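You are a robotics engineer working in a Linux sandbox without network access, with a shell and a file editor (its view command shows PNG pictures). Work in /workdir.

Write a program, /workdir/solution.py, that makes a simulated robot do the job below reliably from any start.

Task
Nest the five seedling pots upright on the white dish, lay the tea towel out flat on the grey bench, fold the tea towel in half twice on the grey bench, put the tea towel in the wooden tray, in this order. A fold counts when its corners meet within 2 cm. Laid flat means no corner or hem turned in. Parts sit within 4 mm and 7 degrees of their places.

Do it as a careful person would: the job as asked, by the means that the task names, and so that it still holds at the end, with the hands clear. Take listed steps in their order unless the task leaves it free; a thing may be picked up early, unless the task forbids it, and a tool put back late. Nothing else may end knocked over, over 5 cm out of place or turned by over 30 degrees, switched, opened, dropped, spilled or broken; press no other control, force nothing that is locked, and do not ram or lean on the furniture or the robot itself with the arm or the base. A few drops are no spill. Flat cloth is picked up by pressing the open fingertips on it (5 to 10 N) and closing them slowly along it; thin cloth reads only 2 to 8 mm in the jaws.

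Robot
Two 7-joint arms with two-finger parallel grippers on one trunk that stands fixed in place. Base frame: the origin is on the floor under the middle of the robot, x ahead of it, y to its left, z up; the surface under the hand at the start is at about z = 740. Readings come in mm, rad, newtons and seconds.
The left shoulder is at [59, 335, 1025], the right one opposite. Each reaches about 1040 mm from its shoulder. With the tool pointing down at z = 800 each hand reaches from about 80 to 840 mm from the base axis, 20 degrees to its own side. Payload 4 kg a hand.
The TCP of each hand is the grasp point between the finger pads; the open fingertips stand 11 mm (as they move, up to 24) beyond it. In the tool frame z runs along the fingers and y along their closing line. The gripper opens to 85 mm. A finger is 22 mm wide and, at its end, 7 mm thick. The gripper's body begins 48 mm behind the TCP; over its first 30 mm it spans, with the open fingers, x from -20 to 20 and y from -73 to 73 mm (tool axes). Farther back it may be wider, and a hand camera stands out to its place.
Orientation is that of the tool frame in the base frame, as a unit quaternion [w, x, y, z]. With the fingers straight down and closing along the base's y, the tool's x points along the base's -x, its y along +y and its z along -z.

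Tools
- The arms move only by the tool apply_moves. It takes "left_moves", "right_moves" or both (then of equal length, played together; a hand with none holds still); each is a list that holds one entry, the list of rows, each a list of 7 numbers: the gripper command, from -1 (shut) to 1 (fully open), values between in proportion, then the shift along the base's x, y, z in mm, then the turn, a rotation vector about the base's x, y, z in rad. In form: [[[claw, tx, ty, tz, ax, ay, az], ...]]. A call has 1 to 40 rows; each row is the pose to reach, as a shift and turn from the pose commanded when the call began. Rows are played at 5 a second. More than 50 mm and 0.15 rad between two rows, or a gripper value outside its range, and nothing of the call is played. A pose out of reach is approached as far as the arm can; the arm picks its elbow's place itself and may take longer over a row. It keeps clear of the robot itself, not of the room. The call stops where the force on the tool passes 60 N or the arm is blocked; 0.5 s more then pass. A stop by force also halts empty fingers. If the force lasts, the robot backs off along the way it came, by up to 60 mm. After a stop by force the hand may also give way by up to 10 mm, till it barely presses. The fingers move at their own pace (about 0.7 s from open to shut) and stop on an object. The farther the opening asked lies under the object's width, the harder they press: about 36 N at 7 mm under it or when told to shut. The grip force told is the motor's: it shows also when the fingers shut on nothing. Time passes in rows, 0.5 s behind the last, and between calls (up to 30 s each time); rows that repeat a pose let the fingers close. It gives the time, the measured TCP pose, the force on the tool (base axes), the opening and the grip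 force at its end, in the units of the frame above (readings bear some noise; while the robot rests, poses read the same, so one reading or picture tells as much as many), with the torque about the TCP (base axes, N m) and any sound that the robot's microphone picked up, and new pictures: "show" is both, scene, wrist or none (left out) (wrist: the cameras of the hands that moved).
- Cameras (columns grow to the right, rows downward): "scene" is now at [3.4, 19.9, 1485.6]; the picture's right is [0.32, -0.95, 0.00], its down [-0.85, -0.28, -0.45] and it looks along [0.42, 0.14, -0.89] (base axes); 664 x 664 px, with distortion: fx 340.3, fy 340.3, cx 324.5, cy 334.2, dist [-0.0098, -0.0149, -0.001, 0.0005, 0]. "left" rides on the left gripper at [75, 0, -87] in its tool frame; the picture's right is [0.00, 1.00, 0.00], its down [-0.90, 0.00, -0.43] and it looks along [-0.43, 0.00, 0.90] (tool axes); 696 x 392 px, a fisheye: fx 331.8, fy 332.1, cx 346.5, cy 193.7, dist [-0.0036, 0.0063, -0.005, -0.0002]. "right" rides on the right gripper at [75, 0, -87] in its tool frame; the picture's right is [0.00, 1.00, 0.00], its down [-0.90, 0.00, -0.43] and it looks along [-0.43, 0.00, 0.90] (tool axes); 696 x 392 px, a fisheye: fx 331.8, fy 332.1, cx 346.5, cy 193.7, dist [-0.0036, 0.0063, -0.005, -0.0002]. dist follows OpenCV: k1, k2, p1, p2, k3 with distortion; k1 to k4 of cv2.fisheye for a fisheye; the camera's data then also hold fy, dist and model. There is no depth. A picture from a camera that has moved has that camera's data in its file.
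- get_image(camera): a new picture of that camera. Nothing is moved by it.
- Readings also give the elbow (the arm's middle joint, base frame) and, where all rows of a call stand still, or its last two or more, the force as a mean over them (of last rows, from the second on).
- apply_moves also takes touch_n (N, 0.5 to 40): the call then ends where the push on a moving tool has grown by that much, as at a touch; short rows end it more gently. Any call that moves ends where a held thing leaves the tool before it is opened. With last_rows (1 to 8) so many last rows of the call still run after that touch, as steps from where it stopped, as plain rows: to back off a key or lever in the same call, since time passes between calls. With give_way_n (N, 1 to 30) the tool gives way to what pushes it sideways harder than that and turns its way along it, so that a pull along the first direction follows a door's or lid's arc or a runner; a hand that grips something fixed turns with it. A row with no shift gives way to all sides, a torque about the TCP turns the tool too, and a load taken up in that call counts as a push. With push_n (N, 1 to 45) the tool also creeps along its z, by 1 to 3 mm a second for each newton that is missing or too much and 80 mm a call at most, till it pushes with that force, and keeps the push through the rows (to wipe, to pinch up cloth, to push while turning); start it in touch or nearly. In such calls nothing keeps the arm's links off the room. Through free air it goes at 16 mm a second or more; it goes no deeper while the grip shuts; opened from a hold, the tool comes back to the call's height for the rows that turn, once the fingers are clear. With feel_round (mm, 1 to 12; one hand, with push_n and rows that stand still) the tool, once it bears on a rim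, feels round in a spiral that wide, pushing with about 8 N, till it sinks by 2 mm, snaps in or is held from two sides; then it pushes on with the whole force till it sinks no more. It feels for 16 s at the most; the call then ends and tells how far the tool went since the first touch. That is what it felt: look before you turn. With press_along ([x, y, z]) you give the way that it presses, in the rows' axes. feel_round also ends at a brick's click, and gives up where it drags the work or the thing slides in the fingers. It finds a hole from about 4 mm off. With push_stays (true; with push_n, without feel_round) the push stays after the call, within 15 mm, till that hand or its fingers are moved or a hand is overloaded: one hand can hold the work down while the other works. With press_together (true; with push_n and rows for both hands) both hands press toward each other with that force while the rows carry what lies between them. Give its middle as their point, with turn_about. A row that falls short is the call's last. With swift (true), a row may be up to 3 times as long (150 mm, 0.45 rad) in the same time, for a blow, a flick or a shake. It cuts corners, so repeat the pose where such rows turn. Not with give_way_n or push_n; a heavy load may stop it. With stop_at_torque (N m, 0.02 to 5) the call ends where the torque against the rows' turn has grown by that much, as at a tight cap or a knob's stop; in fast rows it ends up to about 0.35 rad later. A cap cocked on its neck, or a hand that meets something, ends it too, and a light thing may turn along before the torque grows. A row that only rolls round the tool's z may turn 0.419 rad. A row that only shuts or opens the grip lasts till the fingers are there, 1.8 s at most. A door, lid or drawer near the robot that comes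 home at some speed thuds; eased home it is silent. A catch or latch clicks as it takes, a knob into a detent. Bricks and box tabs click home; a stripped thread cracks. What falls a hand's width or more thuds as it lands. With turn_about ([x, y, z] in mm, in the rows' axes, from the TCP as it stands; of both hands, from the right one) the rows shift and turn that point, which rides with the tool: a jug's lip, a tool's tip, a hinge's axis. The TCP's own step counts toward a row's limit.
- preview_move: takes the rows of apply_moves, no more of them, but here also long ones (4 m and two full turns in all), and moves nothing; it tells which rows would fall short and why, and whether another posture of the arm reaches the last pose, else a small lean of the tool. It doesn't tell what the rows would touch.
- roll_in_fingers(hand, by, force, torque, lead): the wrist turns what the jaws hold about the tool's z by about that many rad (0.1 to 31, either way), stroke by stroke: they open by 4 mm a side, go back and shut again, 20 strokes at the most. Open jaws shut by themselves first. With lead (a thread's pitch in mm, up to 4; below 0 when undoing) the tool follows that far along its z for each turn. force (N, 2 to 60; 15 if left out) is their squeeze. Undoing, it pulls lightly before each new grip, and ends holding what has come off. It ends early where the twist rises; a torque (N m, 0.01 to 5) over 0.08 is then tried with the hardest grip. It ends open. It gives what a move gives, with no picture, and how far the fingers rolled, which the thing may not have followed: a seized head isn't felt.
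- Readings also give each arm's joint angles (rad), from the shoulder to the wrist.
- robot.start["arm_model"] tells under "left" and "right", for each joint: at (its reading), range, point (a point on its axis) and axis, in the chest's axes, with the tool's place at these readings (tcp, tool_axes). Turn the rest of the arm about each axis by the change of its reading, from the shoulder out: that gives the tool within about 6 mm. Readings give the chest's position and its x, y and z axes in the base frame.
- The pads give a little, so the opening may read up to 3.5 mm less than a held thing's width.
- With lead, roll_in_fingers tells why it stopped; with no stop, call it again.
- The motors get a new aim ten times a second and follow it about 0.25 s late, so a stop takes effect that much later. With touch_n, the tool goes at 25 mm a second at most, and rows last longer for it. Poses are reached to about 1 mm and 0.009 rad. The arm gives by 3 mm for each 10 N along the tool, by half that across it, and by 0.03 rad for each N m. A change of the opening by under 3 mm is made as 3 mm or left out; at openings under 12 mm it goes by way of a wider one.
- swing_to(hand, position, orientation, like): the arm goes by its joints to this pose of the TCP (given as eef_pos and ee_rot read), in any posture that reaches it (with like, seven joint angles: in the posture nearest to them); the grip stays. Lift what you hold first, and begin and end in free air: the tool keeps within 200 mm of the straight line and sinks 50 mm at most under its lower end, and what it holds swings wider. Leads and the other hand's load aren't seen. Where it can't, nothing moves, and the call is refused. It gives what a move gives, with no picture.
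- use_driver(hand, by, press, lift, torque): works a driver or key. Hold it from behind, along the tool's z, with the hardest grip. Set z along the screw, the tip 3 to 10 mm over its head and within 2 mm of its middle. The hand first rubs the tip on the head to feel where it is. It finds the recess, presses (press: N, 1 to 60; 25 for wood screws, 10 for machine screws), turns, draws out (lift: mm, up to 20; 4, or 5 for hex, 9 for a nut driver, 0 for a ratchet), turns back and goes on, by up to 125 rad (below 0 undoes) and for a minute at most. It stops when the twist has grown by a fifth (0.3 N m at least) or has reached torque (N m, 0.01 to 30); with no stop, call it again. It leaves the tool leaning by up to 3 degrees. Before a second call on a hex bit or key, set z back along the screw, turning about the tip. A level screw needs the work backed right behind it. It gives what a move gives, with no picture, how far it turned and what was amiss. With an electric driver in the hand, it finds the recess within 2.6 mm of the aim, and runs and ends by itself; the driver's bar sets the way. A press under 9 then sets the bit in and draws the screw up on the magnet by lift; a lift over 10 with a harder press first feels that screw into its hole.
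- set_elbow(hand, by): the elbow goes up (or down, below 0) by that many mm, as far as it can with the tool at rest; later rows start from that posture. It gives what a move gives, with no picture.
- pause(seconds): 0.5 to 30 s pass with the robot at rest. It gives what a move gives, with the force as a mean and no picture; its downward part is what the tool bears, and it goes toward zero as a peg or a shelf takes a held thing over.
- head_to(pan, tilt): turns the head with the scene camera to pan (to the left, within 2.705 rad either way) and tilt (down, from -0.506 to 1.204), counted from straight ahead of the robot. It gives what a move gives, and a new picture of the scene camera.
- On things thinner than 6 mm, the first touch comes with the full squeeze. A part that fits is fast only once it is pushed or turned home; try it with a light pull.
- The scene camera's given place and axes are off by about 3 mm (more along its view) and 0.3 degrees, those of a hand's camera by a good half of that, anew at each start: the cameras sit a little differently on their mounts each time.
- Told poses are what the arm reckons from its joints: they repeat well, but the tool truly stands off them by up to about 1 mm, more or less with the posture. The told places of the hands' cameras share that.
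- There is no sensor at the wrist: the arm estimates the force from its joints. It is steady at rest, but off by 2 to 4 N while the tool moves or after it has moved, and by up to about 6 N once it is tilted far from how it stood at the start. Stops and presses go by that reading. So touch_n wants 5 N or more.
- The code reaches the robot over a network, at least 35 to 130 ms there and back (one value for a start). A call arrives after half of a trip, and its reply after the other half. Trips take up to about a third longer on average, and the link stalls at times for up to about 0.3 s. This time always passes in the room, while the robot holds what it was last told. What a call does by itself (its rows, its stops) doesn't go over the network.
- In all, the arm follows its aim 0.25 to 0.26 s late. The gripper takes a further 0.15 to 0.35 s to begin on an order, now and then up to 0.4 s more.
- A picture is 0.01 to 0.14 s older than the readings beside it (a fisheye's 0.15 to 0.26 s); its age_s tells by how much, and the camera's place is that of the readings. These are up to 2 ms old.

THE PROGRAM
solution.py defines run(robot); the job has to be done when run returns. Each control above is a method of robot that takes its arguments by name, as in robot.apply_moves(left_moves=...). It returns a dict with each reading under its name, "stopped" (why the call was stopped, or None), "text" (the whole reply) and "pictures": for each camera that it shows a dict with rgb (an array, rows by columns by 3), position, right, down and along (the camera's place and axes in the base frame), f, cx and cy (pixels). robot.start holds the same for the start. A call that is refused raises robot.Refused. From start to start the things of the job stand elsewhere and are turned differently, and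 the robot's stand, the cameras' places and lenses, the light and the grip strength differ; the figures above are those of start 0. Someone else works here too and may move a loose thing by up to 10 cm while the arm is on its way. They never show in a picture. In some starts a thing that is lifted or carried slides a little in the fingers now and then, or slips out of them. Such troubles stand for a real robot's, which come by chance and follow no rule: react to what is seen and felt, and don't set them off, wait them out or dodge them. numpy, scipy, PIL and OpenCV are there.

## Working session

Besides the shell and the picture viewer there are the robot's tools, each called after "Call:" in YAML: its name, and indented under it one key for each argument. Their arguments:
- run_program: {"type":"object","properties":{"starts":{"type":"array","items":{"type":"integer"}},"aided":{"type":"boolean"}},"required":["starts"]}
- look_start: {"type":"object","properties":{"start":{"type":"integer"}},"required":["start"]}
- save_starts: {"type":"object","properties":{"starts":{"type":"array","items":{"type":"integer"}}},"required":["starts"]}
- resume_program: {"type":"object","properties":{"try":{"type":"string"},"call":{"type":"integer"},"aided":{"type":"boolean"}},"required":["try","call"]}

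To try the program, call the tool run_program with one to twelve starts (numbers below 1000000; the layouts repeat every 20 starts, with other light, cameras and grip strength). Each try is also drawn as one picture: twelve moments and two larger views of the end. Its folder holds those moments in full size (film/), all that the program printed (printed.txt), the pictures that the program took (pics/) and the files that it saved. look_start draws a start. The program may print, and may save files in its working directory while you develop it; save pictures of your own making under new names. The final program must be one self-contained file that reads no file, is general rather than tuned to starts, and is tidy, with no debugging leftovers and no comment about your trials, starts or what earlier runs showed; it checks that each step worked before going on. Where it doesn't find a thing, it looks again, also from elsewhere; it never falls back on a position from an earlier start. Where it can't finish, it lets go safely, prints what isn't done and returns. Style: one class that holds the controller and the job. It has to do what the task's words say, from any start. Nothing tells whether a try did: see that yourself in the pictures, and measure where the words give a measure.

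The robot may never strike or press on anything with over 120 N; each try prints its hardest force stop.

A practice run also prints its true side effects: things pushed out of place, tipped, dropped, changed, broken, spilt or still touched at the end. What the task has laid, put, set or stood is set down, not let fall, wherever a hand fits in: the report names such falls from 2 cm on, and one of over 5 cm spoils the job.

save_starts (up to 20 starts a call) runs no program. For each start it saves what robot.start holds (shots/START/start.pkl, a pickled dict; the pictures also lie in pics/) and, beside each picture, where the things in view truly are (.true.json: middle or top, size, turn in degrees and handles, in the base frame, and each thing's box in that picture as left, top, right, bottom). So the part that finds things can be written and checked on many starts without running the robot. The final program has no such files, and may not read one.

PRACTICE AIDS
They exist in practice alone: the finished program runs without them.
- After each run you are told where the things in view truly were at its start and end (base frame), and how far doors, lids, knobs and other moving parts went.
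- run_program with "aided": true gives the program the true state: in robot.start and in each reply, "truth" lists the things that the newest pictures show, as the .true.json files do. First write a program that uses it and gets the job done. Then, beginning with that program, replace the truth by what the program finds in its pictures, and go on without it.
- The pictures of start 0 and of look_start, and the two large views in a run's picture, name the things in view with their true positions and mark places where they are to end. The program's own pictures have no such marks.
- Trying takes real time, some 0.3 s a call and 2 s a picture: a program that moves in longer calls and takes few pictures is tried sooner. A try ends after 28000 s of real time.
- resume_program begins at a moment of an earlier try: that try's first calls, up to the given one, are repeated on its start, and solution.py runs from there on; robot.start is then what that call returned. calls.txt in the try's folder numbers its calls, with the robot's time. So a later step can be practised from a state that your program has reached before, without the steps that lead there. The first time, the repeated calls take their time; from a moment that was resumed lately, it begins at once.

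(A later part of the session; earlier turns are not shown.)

Call:
run_program:
  starts: [0,2,3,4,8,9,10,11,12,13,14,15]
  aided: true

```text
start 0: the program ran to its end; ended at 719 s after 387 calls; force stops 0; side effects: none; picture: runs/016_start0/film.png
truly, at the start (base frame, mm): white dish middle [507.0, 508.0, 746.0], turned -81.0 degrees; seedling pot middle [267.0, 610.0, 768.0], turned -66.0 degrees; seedling pot middle [284.0, 511.0, 768.0], turned -86.0 degrees; seedling pot middle [356.0, 599.0, 768.0], turned -85.0 degrees; seedling pot middle [401.0, 497.0, 768.0], turned -69.0 degrees; seedling pot middle [490.0, 595.0, 768.0], turned -90.0 degrees; tea towel middle [448.0, 157.0, 766.0], its own corners [[466.0, 305.0, 741.0], [388.0, 156.0, 743.0], [527.0, 67.0, 741.0], [435.0, 152.0, 816.0]], 20% lying open; grey bench top [580.0, 180.0, 740.0], turned 90.0 degrees; linen tray top [392.0, -193.0, 746.0], turned -81.0 degrees; wooden tray middle [392.0, -193.0, 755.0], turned -81.0 degrees
truly, at the end (base frame, mm): white dish middle [507.0, 508.0, 746.0], turned -81.0 degrees; seedling pot middle [509.0, 508.0, 844.0], turned -66.0 degrees; seedling pot middle [509.0, 508.0, 826.0], turned -35.0 degrees; seedling pot middle [509.0, 508.0, 808.0], turned -85.0 degrees; seedling pot middle [508.0, 508.0, 790.0], turned -69.0 degrees; seedling pot middle [508.0, 507.0, 772.0], turned -90.0 degrees; tea towel middle [399.0, -192.0, 757.0], its own corners [[527.0, -238.0, 752.0], [525.0, -202.0, 757.0], [533.0, -268.0, 747.0], [525.0, -197.0, 747.0]], 24% lying open; grey bench top [580.0, 180.0, 740.0], turned 90.0 degrees; linen tray top [392.0, -193.0, 746.0], turned -81.0 degrees
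Trying a pot again: stopped in row 8 (left hand): the held thing left the tool; the commanded pose is now the measured one
Trying a pot again: a pose is out of reach
Trying a pot again: a pose is out of reach
Trying a pot again: a pose is out of reach
Trying a pot again: a pose is out of reach
Trying a pot again: a pose is out of reach
Trying a pot again: a pose is out of reach
Trying a pot again: a pose is out of reach

start 2: the program ran to its end; ended at 555 s after 293 calls; force stops 0; side effects: none; picture: runs/016_start2/film.png
truly, at the start (base frame, mm): white dish middle [516.0, 462.0, 746.0], turned -72.0 degrees; seedling pot middle [278.0, 589.0, 768.0], turned -87.0 degrees; seedling pot middle [291.0, 503.0, 768.0], turned -110.0 degrees; seedling pot middle [407.0, 607.0, 768.0], turned -84.0 degrees; seedling pot middle [382.0, 470.0, 768.0], turned -76.0 degrees; seedling pot middle [490.0, 595.0, 768.0], turned -90.0 degrees; tea towel middle [448.0, 157.0, 766.0], its own corners [[466.0, 305.0, 741.0], [388.0, 156.0, 743.0], [527.0, 67.0, 741.0], [435.0, 152.0, 816.0]], 20% lying open; grey bench top [580.0, 180.0, 740.0], turned 90.0 degrees; linen tray top [477.0, -170.0, 746.0], turned -72.0 degrees; wooden tray middle [477.0, -170.0, 755.0], turned -72.0 degrees
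truly, at the end (base frame, mm): white dish middle [516.0, 462.0, 746.0], turned -72.0 degrees; seedling pot middle [517.0, 463.0, 844.0], turned -87.0 degrees; seedling pot middle [517.0, 463.0, 826.0], turned -109.0 degrees; seedling pot middle [517.0, 463.0, 808.0], turned -83.0 degrees; seedling pot middle [516.0, 463.0, 790.0], turned -77.0 degrees; seedling pot middle [517.0, 463.0, 772.0], turned -93.0 degrees; tea towel middle [493.0, -177.0, 752.0], its own corners [[642.0, -233.0, 758.0], [641.0, -218.0, 750.0], [619.0, -186.0, 747.0], [617.0, -189.0, 748.0]], 27% lying open; grey bench top [580.0, 180.0, 740.0], turned 90.0 degrees; linen tray top [477.0, -170.0, 746.0], turned -72.0 degrees

start 3: the program ran to its end; ended at 794 s after 453 calls; force stops 0; side effects: none; picture: runs/016_start3/film.png
truly, at the start (base frame, mm): white dish middle [514.0, 488.0, 746.0], turned -100.0 degrees; seedling pot middle [300.0, 631.0, 768.0], turned -81.0 degrees; seedling pot middle [278.0, 513.0, 768.0], turned -97.0 degrees; seedling pot middle [401.0, 613.0, 768.0], turned -110.0 degrees; seedling pot middle [380.0, 501.0, 768.0], turned -79.0 degrees; seedling pot middle [483.0, 583.0, 768.0], turned -88.0 degrees; tea towel middle [448.0, 157.0, 766.0], its own corners [[466.0, 305.0, 741.0], [388.0, 156.0, 743.0], [527.0, 67.0, 741.0], [435.0, 152.0, 816.0]], 20% lying open; grey bench top [580.0, 180.0, 740.0], turned 90.0 degrees; linen tray top [470.0, -206.0, 746.0], turned -68.0 degrees; wooden tray middle [470.0, -206.0, 755.0], turned -68.0 degrees
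truly, at the end (base frame, mm): white dish middle [514.0, 488.0, 746.0], turned -100.0 degrees; seedling pot middle [515.0, 487.0, 844.0], turned -80.0 degrees; seedling pot middle [514.0, 488.0, 826.0], turned -97.0 degrees; seedling pot middle [515.0, 487.0, 808.0], turned -109.0 degrees; seedling pot middle [515.0, 487.0, 790.0], turned -79.0 degrees; seedling pot middle [515.0, 487.0, 772.0], turned -88.0 degrees; tea towel middle [444.0, 200.0, 741.0], its own corners [[690.0, 372.0, 741.0], [198.0, 371.0, 745.0], [194.0, 31.0, 741.0], [674.0, 44.0, 741.0]], 100% lying open; grey bench top [580.0, 180.0, 740.0], turned 90.0 degrees; linen tray top [470.0, -206.0, 746.0], turned -68.0 degrees
Starting the towel again: the towel does not lie flat
Starting the towel again: the towel does not lie flat

    job.work()
    ~~~~~~~~^^
  File "solution.py", line 937, in work
    self.handle_towel()
    ~~~~~~~~~~~~~~~~~^^
  File "solution.py", line 930, in handle_towel
    self.let_go()
    ~~~~~~~~~~~^^
  File "solution.py", line 1063, in let_go
    raise RuntimeError("enough")
RuntimeError: enough

start 4: the program ran to its end; ended at 621 s after 346 calls; force stops 0; side effects: none; picture: runs/016_start4/film.png
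truly, at the start (base frame, mm): white dish middle [510.0, 474.0, 746.0], turned -116.0 degrees; seedling pot middle [275.0, 618.0, 768.0], turned -79.0 degrees; seedling pot middle [282.0, 508.0, 768.0], turned -96.0 degrees; seedling pot middle [380.0, 598.0, 768.0], turned -64.0 degrees; seedling pot middle [407.0, 502.0, 768.0], turned -88.0 degrees; seedling pot middle [480.0, 590.0, 768.0], turned -127.0 degrees; tea towel middle [448.0, 157.0, 766.0], its own corners [[466.0, 305.0, 741.0], [388.0, 156.0, 743.0], [527.0, 67.0, 741.0], [435.0, 152.0, 816.0]], 20% lying open; grey bench top [580.0, 180.0, 740.0], turned 90.0 degrees; linen tray top [413.0, -221.0, 746.0], turned -112.0 degrees; wooden tray middle [413.0, -221.0, 755.0], turned -112.0 degrees
truly, at the end (base frame, mm): white dish middle [510.0, 473.0, 746.0], turned -116.0 degrees; seedling pot middle [511.0, 474.0, 844.0], turned -80.0 degrees; seedling pot middle [511.0, 474.0, 826.0], turned -96.0 degrees; seedling pot middle [510.0, 474.0, 808.0], turned -64.0 degrees; seedling pot middle [511.0, 473.0, 772.0], turned -88.0 degrees; seedling pot middle [511.0, 474.0, 790.0], turned -127.0 degrees; tea towel middle [451.0, 190.0, 742.0], its own corners [[693.0, 20.0, 741.0], [215.0, 49.0, 763.0], [298.0, 350.0, 744.0], [692.0, 362.0, 741.0]], 90% lying open; grey bench top [580.0, 180.0, 740.0], turned 90.0 degrees; linen tray top [413.0, -221.0, 746.0], turned -112.0 degrees; wooden tray middle [413.0, -221.0, 755.0], turned -112.0 degrees
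Starting the towel again: the towel does not lie flat
Starting the towel again: a corner of the towel does not show

    job.work()
    ~~~~~~~~^^
  File "solution.py", line 937, in work
    self.handle_towel()
    ~~~~~~~~~~~~~~~~~^^
  File "solution.py", line 930, in handle_towel
    self.let_go()
    ~~~~~~~~~~~^^
  File "solution.py", line 1063, in let_go
    raise RuntimeError("enough")
RuntimeError: enough

start 8: the program ran to its end; ended at 645 s after 353 calls; force stops 0; side effects: tea towel is still touched; picture: runs/016_start8/film.png
truly, at the start (base frame, mm): white dish middle [498.0, 548.0, 746.0], turned -69.0 degrees; seedling pot middle [263.0, 690.0, 768.0], turned -88.0 degrees; seedling pot middle [290.0, 597.0, 768.0], turned -92.0 degrees; seedling pot middle [373.0, 691.0, 768.0], turned -118.0 degrees; seedling pot middle [388.0, 593.0, 768.0], turned -86.0 degrees; seedling pot middle [487.0, 679.0, 768.0], turned -88.0 degrees; tea towel middle [448.0, 257.0, 766.0], its own corners [[466.0, 405.0, 741.0], [388.0, 256.0, 743.0], [527.0, 167.0, 741.0], [435.0, 252.0, 816.0]], 20% lying open; grey bench top [580.0, 280.0, 740.0], turned 90.0 degrees; linen tray top [422.0, -31.0, 746.0], turned -75.0 degrees; wooden tray middle [422.0, -31.0, 755.0], turned -75.0 degrees
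truly, at the end (base frame, mm): white dish middle [498.0, 548.0, 746.0], turned -69.0 degrees; seedling pot middle [499.0, 549.0, 844.0], turned -88.0 degrees; seedling pot middle [498.0, 550.0, 826.0], turned -92.0 degrees; seedling pot middle [499.0, 549.0, 808.0], turned -118.0 degrees; seedling pot middle [498.0, 549.0, 772.0], turned -86.0 degrees; seedling pot middle [499.0, 549.0, 790.0], turned -88.0 degrees; tea towel middle [289.0, 358.0, 748.0], its own corners [[172.0, 442.0, 738.0], [475.0, 525.0, 741.0], [500.0, 321.0, 741.0], [168.0, 184.0, 772.0]], 55% lying open; grey bench top [580.0, 280.0, 740.0], turned 90.0 degrees; linen tray top [422.0, -31.0, 746.0], turned -75.0 degrees
Starting the towel again: the towel does not lie flat
Starting the towel again: a corner of the towel does not show

    job.work()
    ~~~~~~~~^^
  File "solution.py", line 937, in work
    self.handle_towel()
    ~~~~~~~~~~~~~~~~~^^
  File "solution.py", line 930, in handle_towel
    self.let_go()
    ~~~~~~~~~~~^^
  File "solution.py", line 1063, in let_go
    raise RuntimeError("enough")
RuntimeError: enough

start 9: the program ran to its end; ended at 591 s after 328 calls; force stops 0; side effects: tea towel is still touched; picture: runs/016_start9/film.png
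truly, at the start (base frame, mm): white dish middle [508.0, 472.0, 746.0], turned -96.0 degrees; seedling pot middle [273.0, 582.0, 768.0], turned -109.0 degrees; seedling pot middle [290.0, 500.0, 768.0], turned -90.0 degrees; seedling pot middle [376.0, 601.0, 768.0], turned -86.0 degrees; seedling pot middle [377.0, 475.0, 768.0], turned -80.0 degrees; seedling pot middle [480.0, 598.0, 768.0], turned -95.0 degrees; tea towel middle [448.0, 157.0, 766.0], its own corners [[466.0, 305.0, 741.0], [388.0, 156.0, 743.0], [527.0, 67.0, 741.0], [435.0, 152.0, 816.0]], 20% lying open; grey bench top [580.0, 180.0, 740.0], turned 90.0 degrees; linen tray top [414.0, -227.0, 746.0], turned -103.0 degrees; wooden tray middle [414.0, -227.0, 755.0], turned -103.0 degrees
truly, at the end (base frame, mm): white dish middle [509.0, 472.0, 746.0], turned -96.0 degrees; seedling pot middle [510.0, 473.0, 844.0], turned -109.0 degrees; seedling pot middle [509.0, 472.0, 826.0], turned -90.0 degrees; seedling pot middle [510.0, 472.0, 808.0], turned -86.0 degrees; seedling pot middle [510.0, 472.0, 790.0], turned -80.0 degrees; seedling pot middle [510.0, 472.0, 772.0], turned -95.0 degrees; tea towel middle [295.0, 191.0, 749.0], its own corners [[185.0, 321.0, 766.0], [497.0, 334.0, 741.0], [468.0, 176.0, 765.0], [195.0, 26.0, 741.0]], 45% lying open; grey bench top [580.0, 180.0, 740.0], turned 90.0 degrees; linen tray top [414.0, -227.0, 746.0], turned -103.0 degrees; wooden tray middle [414.0, -227.0, 755.0], turned -103.0 degrees
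Starting the towel again: the towel does not lie flat
Starting the towel again: a corner of the towel does not show

    job.work()
    ~~~~~~~~^^
  File "solution.py", line 937, in work
    self.handle_towel()
    ~~~~~~~~~~~~~~~~~^^
  File "solution.py", line 930, in handle_towel
    self.let_go()
    ~~~~~~~~~~~^^
  File "solution.py", line 1063, in let_go
    raise RuntimeError("enough")
RuntimeError: enough

start 10: the program ran to its end; ended at 725 s after 391 calls; force stops 0; side effects: none; picture: runs/016_start10/film.png
truly, at the start (base frame, mm): white dish middle [512.0, 497.0, 746.0], turned -107.0 degrees; seedling pot middle [297.0, 580.0, 768.0], turned -74.0 degrees; seedling pot middle [281.0, 494.0, 768.0], turned -89.0 degrees; seedling pot middle [401.0, 599.0, 768.0], turned -96.0 degrees; seedling pot middle [391.0, 511.0, 768.0], turned -80.0 degrees; seedling pot middle [490.0, 595.0, 768.0], turned -90.0 degrees; tea towel middle [448.0, 157.0, 766.0], its own corners [[466.0, 305.0, 741.0], [388.0, 157.0, 743.0], [527.0, 68.0, 741.0], [435.0, 153.0, 816.0]], 20% lying open; grey bench top [580.0, 180.0, 740.0], turned 90.0 degrees; linen tray top [407.0, -212.0, 746.0], turned -87.0 degrees; wooden tray middle [407.0, -212.0, 755.0], turned -87.0 degrees
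truly, at the end (base frame, mm): white dish middle [512.0, 497.0, 746.0], turned -107.0 degrees; seedling pot middle [512.0, 498.0, 826.0], turned -75.0 degrees; seedling pot middle [512.0, 497.0, 844.0], turned -89.0 degrees; seedling pot middle [513.0, 497.0, 808.0], turned -96.0 degrees; seedling pot middle [512.0, 497.0, 790.0], turned -79.0 degrees; seedling pot middle [513.0, 497.0, 772.0], turned -89.0 degrees; tea towel middle [407.0, -205.0, 759.0], its own corners [[500.0, -298.0, 747.0], [501.0, -228.0, 747.0], [530.0, -279.0, 747.0], [518.0, -300.0, 750.0]], 21% lying open; grey bench top [580.0, 180.0, 740.0], turned 90.0 degrees; linen tray top [407.0, -212.0, 746.0], turned -87.0 degrees; wooden tray middle [407.0, -212.0, 755.0], turned -87.0 degrees
Starting the towel again: a corner of the towel does not show

start 11: the program ran to its end; ended at 836 s after 451 calls; force stops 0; side effects: none; picture: runs/016_start11/film.png
truly, at the start (base frame, mm): white dish middle [511.0, 464.0, 746.0], turned -113.0 degrees; seedling pot middle [295.0, 610.0, 768.0], turned -65.0 degrees; seedling pot middle [288.0, 516.0, 768.0], turned -103.0 degrees; seedling pot middle [414.0, 623.0, 768.0], turned -96.0 degrees; seedling pot middle [381.0, 491.0, 768.0], turned -104.0 degrees; seedling pot middle [490.0, 595.0, 768.0], turned -90.0 degrees; tea towel middle [448.0, 157.0, 766.0], its own corners [[466.0, 305.0, 741.0], [388.0, 156.0, 743.0], [527.0, 67.0, 741.0], [435.0, 152.0, 816.0]], 20% lying open; grey bench top [580.0, 180.0, 740.0], turned 90.0 degrees; linen tray top [454.0, -158.0, 746.0], turned -114.0 degrees; wooden tray middle [454.0, -158.0, 755.0], turned -114.0 degrees
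truly, at the end (base frame, mm): white dish middle [511.0, 464.0, 746.0], turned -113.0 degrees; seedling pot middle [512.0, 464.0, 826.0], turned -65.0 degrees; seedling pot middle [512.0, 464.0, 808.0], turned -103.0 degrees; seedling pot middle [512.0, 464.0, 790.0], turned -96.0 degrees; seedling pot middle [511.0, 464.0, 844.0], turned -102.0 degrees; seedling pot middle [512.0, 464.0, 772.0], turned -90.0 degrees; tea towel middle [454.0, -151.0, 754.0], its own corners [[515.0, -278.0, 747.0], [543.0, -232.0, 747.0], [536.0, -271.0, 757.0], [533.0, -267.0, 747.0]], 24% lying open; grey bench top [580.0, 180.0, 740.0], turned 90.0 degrees; linen tray top [454.0, -158.0, 746.0], turned -114.0 degrees
Trying a pot again: the pot has moved
Starting the towel again: the towel slipped out
Starting the towel again: the towel's second corner does not show

start 12: the program ran to its end; ended at 565 s after 308 calls; force stops 0; side effects: none; picture: runs/016_start12/film.png
truly, at the start (base frame, mm): white dish middle [508.0, 472.0, 746.0], turned -90.0 degrees; seedling pot middle [308.0, 633.0, 768.0], turned -78.0 degrees; seedling pot middle [280.0, 522.0, 768.0], turned -65.0 degrees; seedling pot middle [401.0, 580.0, 768.0], turned -93.0 degrees; seedling pot middle [406.0, 486.0, 768.0], turned -83.0 degrees; seedling pot middle [492.0, 583.0, 768.0], turned -102.0 degrees; tea towel middle [448.0, 157.0, 766.0], its own corners [[466.0, 305.0, 741.0], [388.0, 156.0, 743.0], [527.0, 67.0, 741.0], [435.0, 152.0, 816.0]], 20% lying open; grey bench top [580.0, 180.0, 740.0], turned 90.0 degrees; linen tray top [489.0, -127.0, 746.0], turned -79.0 degrees; wooden tray middle [489.0, -127.0, 755.0], turned -79.0 degrees; yellow t-shirt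 middle [808.0, 74.0, 772.0], its own corners (two of the hem, then the upper outer ends) [[729.0, 70.0, 741.0], [801.0, 78.0, 741.0], [857.0, -24.0, 741.0], [753.0, 151.0, 741.0]], the middle of its top edge [892.0, 52.0, 745.0], 20% lying open
truly, at the end (base frame, mm): white dish middle [508.0, 472.0, 746.0], turned -90.0 degrees; seedling pot middle [508.0, 472.0, 844.0], turned -78.0 degrees; seedling pot middle [508.0, 472.0, 826.0], turned -65.0 degrees; seedling pot middle [508.0, 472.0, 808.0], turned -93.0 degrees; seedling pot middle [509.0, 472.0, 772.0], turned -82.0 degrees; seedling pot middle [509.0, 472.0, 790.0], turned -102.0 degrees; tea towel middle [446.0, 225.0, 741.0], its own corners [[690.0, 50.0, 741.0], [195.0, 61.0, 742.0], [203.0, 399.0, 741.0], [694.0, 397.0, 741.0]], 99% lying open; grey bench top [580.0, 180.0, 740.0], turned 90.0 degrees; linen tray top [489.0, -127.0, 746.0], turned -79.0 degrees
Starting the towel again: stopped in row 34 (right hand): the held thing left the tool; the commanded pose is now the measured one
Starting the towel again: the towel does not lie flat

    job.work()
    ~~~~~~~~^^
  File "solution.py", line 937, in work
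    self.handle_towel()
    ~~~~~~~~~~~~~~~~~^^
  File "solution.py", line 930, in handle_towel
    self.let_go()
    ~~~~~~~~~~~^^
  File "solution.py", line 1063, in let_go
    raise RuntimeError("enough")
RuntimeError: enough

start 13: the program ran to its end; ended at 673 s after 375 calls; force stops 0; side effects: none; picture: runs/016_start13/film.png
truly, at the start (base frame, mm): white dish middle [506.0, 463.0, 746.0], turned -71.0 degrees; seedling pot middle [268.0, 621.0, 768.0], turned -99.0 degrees; seedling pot middle [285.0, 520.0, 768.0], turned -97.0 degrees; seedling pot middle [380.0, 618.0, 768.0], turned -111.0 degrees; seedling pot middle [387.0, 501.0, 768.0], turned -69.0 degrees; seedling pot middle [483.0, 596.0, 768.0], turned -84.0 degrees; tea towel middle [448.0, 157.0, 766.0], its own corners [[466.0, 305.0, 741.0], [388.0, 157.0, 743.0], [527.0, 68.0, 741.0], [435.0, 153.0, 816.0]], 20% lying open; grey bench top [580.0, 180.0, 740.0], turned 90.0 degrees; linen tray top [454.0, -137.0, 746.0], turned -74.0 degrees; wooden tray middle [454.0, -137.0, 755.0], turned -74.0 degrees
truly, at the end (base frame, mm): white dish middle [507.0, 463.0, 746.0], turned -71.0 degrees; seedling pot middle [507.0, 463.0, 844.0], turned -101.0 degrees; seedling pot middle [507.0, 463.0, 826.0], turned -97.0 degrees; seedling pot middle [507.0, 463.0, 808.0], turned -106.0 degrees; seedling pot middle [508.0, 463.0, 772.0], turned -69.0 degrees; seedling pot middle [507.0, 462.0, 790.0], turned -83.0 degrees; tea towel middle [456.0, 212.0, 744.0], its own corners [[246.0, 34.0, 772.0], [686.0, 50.0, 743.0], [691.0, 392.0, 741.0], [291.0, 346.0, 754.0]], 81% lying open; grey bench top [580.0, 180.0, 740.0], turned 90.0 degrees; linen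 tray top [454.0, -137.0, 746.0], turned -74.0 degrees
Starting the towel again: a corner of the towel does not show
Starting the towel again: the towel's near hem is out of shape
Starting the towel again: a corner of the towel does not show

    job.work()
    ~~~~~~~~^^
  File "solution.py", line 937, in work
    self.handle_towel()
    ~~~~~~~~~~~~~~~~~^^
  File "solution.py", line 930, in handle_towel
    self.let_go()
    ~~~~~~~~~~~^^
  File "solution.py", line 1063, in let_go
    raise RuntimeError("enough")
RuntimeError: enough

start 14: the program ran to its end; ended at 522 s after 282 calls; force stops 0; side effects: none; picture: runs/016_start14/film.png
truly, at the start (base frame, mm): white dish middle [504.0, 430.0, 746.0], turned -94.0 degrees; seedling pot middle [267.0, 541.0, 768.0], turned -120.0 degrees; seedling pot middle [291.0, 450.0, 768.0], turned -83.0 degrees; seedling pot middle [394.0, 567.0, 768.0], turned -93.0 degrees; seedling pot middle [405.0, 480.0, 768.0], turned -63.0 degrees; seedling pot middle [490.0, 545.0, 768.0], turned -90.0 degrees; tea towel middle [448.0, 107.0, 766.0], its own corners [[466.0, 255.0, 741.0], [388.0, 107.0, 743.0], [527.0, 18.0, 741.0], [435.0, 103.0, 816.0]], 20% lying open; grey bench top [580.0, 130.0, 740.0], turned 90.0 degrees; linen tray top [415.0, -196.0, 746.0], turned -116.0 degrees; wooden tray middle [415.0, -196.0, 755.0], turned -116.0 degrees
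truly, at the end (base frame, mm): white dish middle [504.0, 430.0, 746.0], turned -94.0 degrees; seedling pot middle [505.0, 430.0, 844.0], turned -121.0 degrees; seedling pot middle [505.0, 430.0, 826.0], turned -86.0 degrees; seedling pot middle [505.0, 430.0, 808.0], turned -93.0 degrees; seedling pot middle [504.0, 429.0, 772.0], turned -63.0 degrees; seedling pot middle [504.0, 430.0, 790.0], turned -89.0 degrees; tea towel middle [342.0, -176.0, 763.0], its own corners [[260.0, -159.0, 742.0], [505.0, -303.0, 748.0], [539.0, -220.0, 748.0], [161.0, -190.0, 750.0]], 29% lying open; grey bench top [580.0, 130.0, 740.0], turned 90.0 degrees; linen tray top [415.0, -196.0, 746.0], turned -116.0 degrees

start 15: the program ran to its end; ended at 633 s after 356 calls; force stops 0; side effects: none; picture: runs/016_start15/film.png
truly, at the start (base frame, mm): white dish middle [509.0, 488.0, 746.0], turned -78.0 degrees; seedling pot middle [255.0, 600.0, 768.0], turned -74.0 degrees; seedling pot middle [280.0, 487.0, 768.0], turned -97.0 degrees; seedling pot middle [369.0, 623.0, 768.0], turned -97.0 degrees; seedling pot middle [392.0, 496.0, 768.0], turned -85.0 degrees; seedling pot middle [481.0, 583.0, 768.0], turned -94.0 degrees; tea towel middle [448.0, 157.0, 766.0], its own corners [[466.0, 305.0, 741.0], [388.0, 156.0, 743.0], [527.0, 67.0, 741.0], [435.0, 152.0, 816.0]], 20% lying open; grey bench top [580.0, 180.0, 740.0], turned 90.0 degrees; linen tray top [487.0, -132.0, 746.0], turned -91.0 degrees; wooden tray middle [487.0, -132.0, 755.0], turned -91.0 degrees
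truly, at the end (base frame, mm): white dish middle [509.0, 488.0, 746.0], turned -78.0 degrees; seedling pot middle [509.0, 488.0, 826.0], turned -75.0 degrees; seedling pot middle [509.0, 488.0, 808.0], turned -97.0 degrees; seedling pot middle [509.0, 488.0, 790.0], turned -97.0 degrees; seedling pot middle [509.0, 488.0, 844.0], turned -87.0 degrees; seedling pot middle [510.0, 488.0, 772.0], turned -94.0 degrees; tea towel middle [443.0, 215.0, 741.0], its own corners [[687.0, 43.0, 751.0], [196.0, 45.0, 743.0], [194.0, 387.0, 741.0], [670.0, 367.0, 741.0]], 99% lying open; grey bench top [580.0, 180.0, 740.0], turned 90.0 degrees; linen tray top [487.0, -132.0, 746.0], turned -91.0 degrees
Trying a pot again: the pot has moved
Starting the towel again: a corner of the towel does not show
Starting the towel again: the towel does not lie flat

    job.work()
    ~~~~~~~~^^
  File "solution.py", line 937, in work
    self.handle_towel()
    ~~~~~~~~~~~~~~~~~^^
  File "solution.py", line 930, in handle_towel
    self.let_go()
    ~~~~~~~~~~~^^
  File "solution.py", line 1063, in let_go
    raise RuntimeError("enough")
RuntimeError: enough
```

```bash
cd /workdir; ls; ls runs | tail -30; wc -l dev/main.py dev/x5.py; nproc; free -g
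```

```text
dev
pics
runs
shots
solution.py
start0
viz
013_start12
013_start13
013_start14
013_start15
013_start6
014_start0
014_start10
014_start11
014_start12
014_start13
014_start14
014_start15
014_start17
014_start19
014_start4
014_start8
014_start9
015_start14
016_start0
016_start10
016_start11
016_start12
016_start13
016_start14
016_start15
016_start2
016_start3
016_start4
016_start8
016_start9
  942 dev/main.py
   97 dev/x5.py
 1039 total
2
               total        used        free      shared  buff/cache   available
Mem:               3           0           3           0           0           3
Swap:              0           0           0
```

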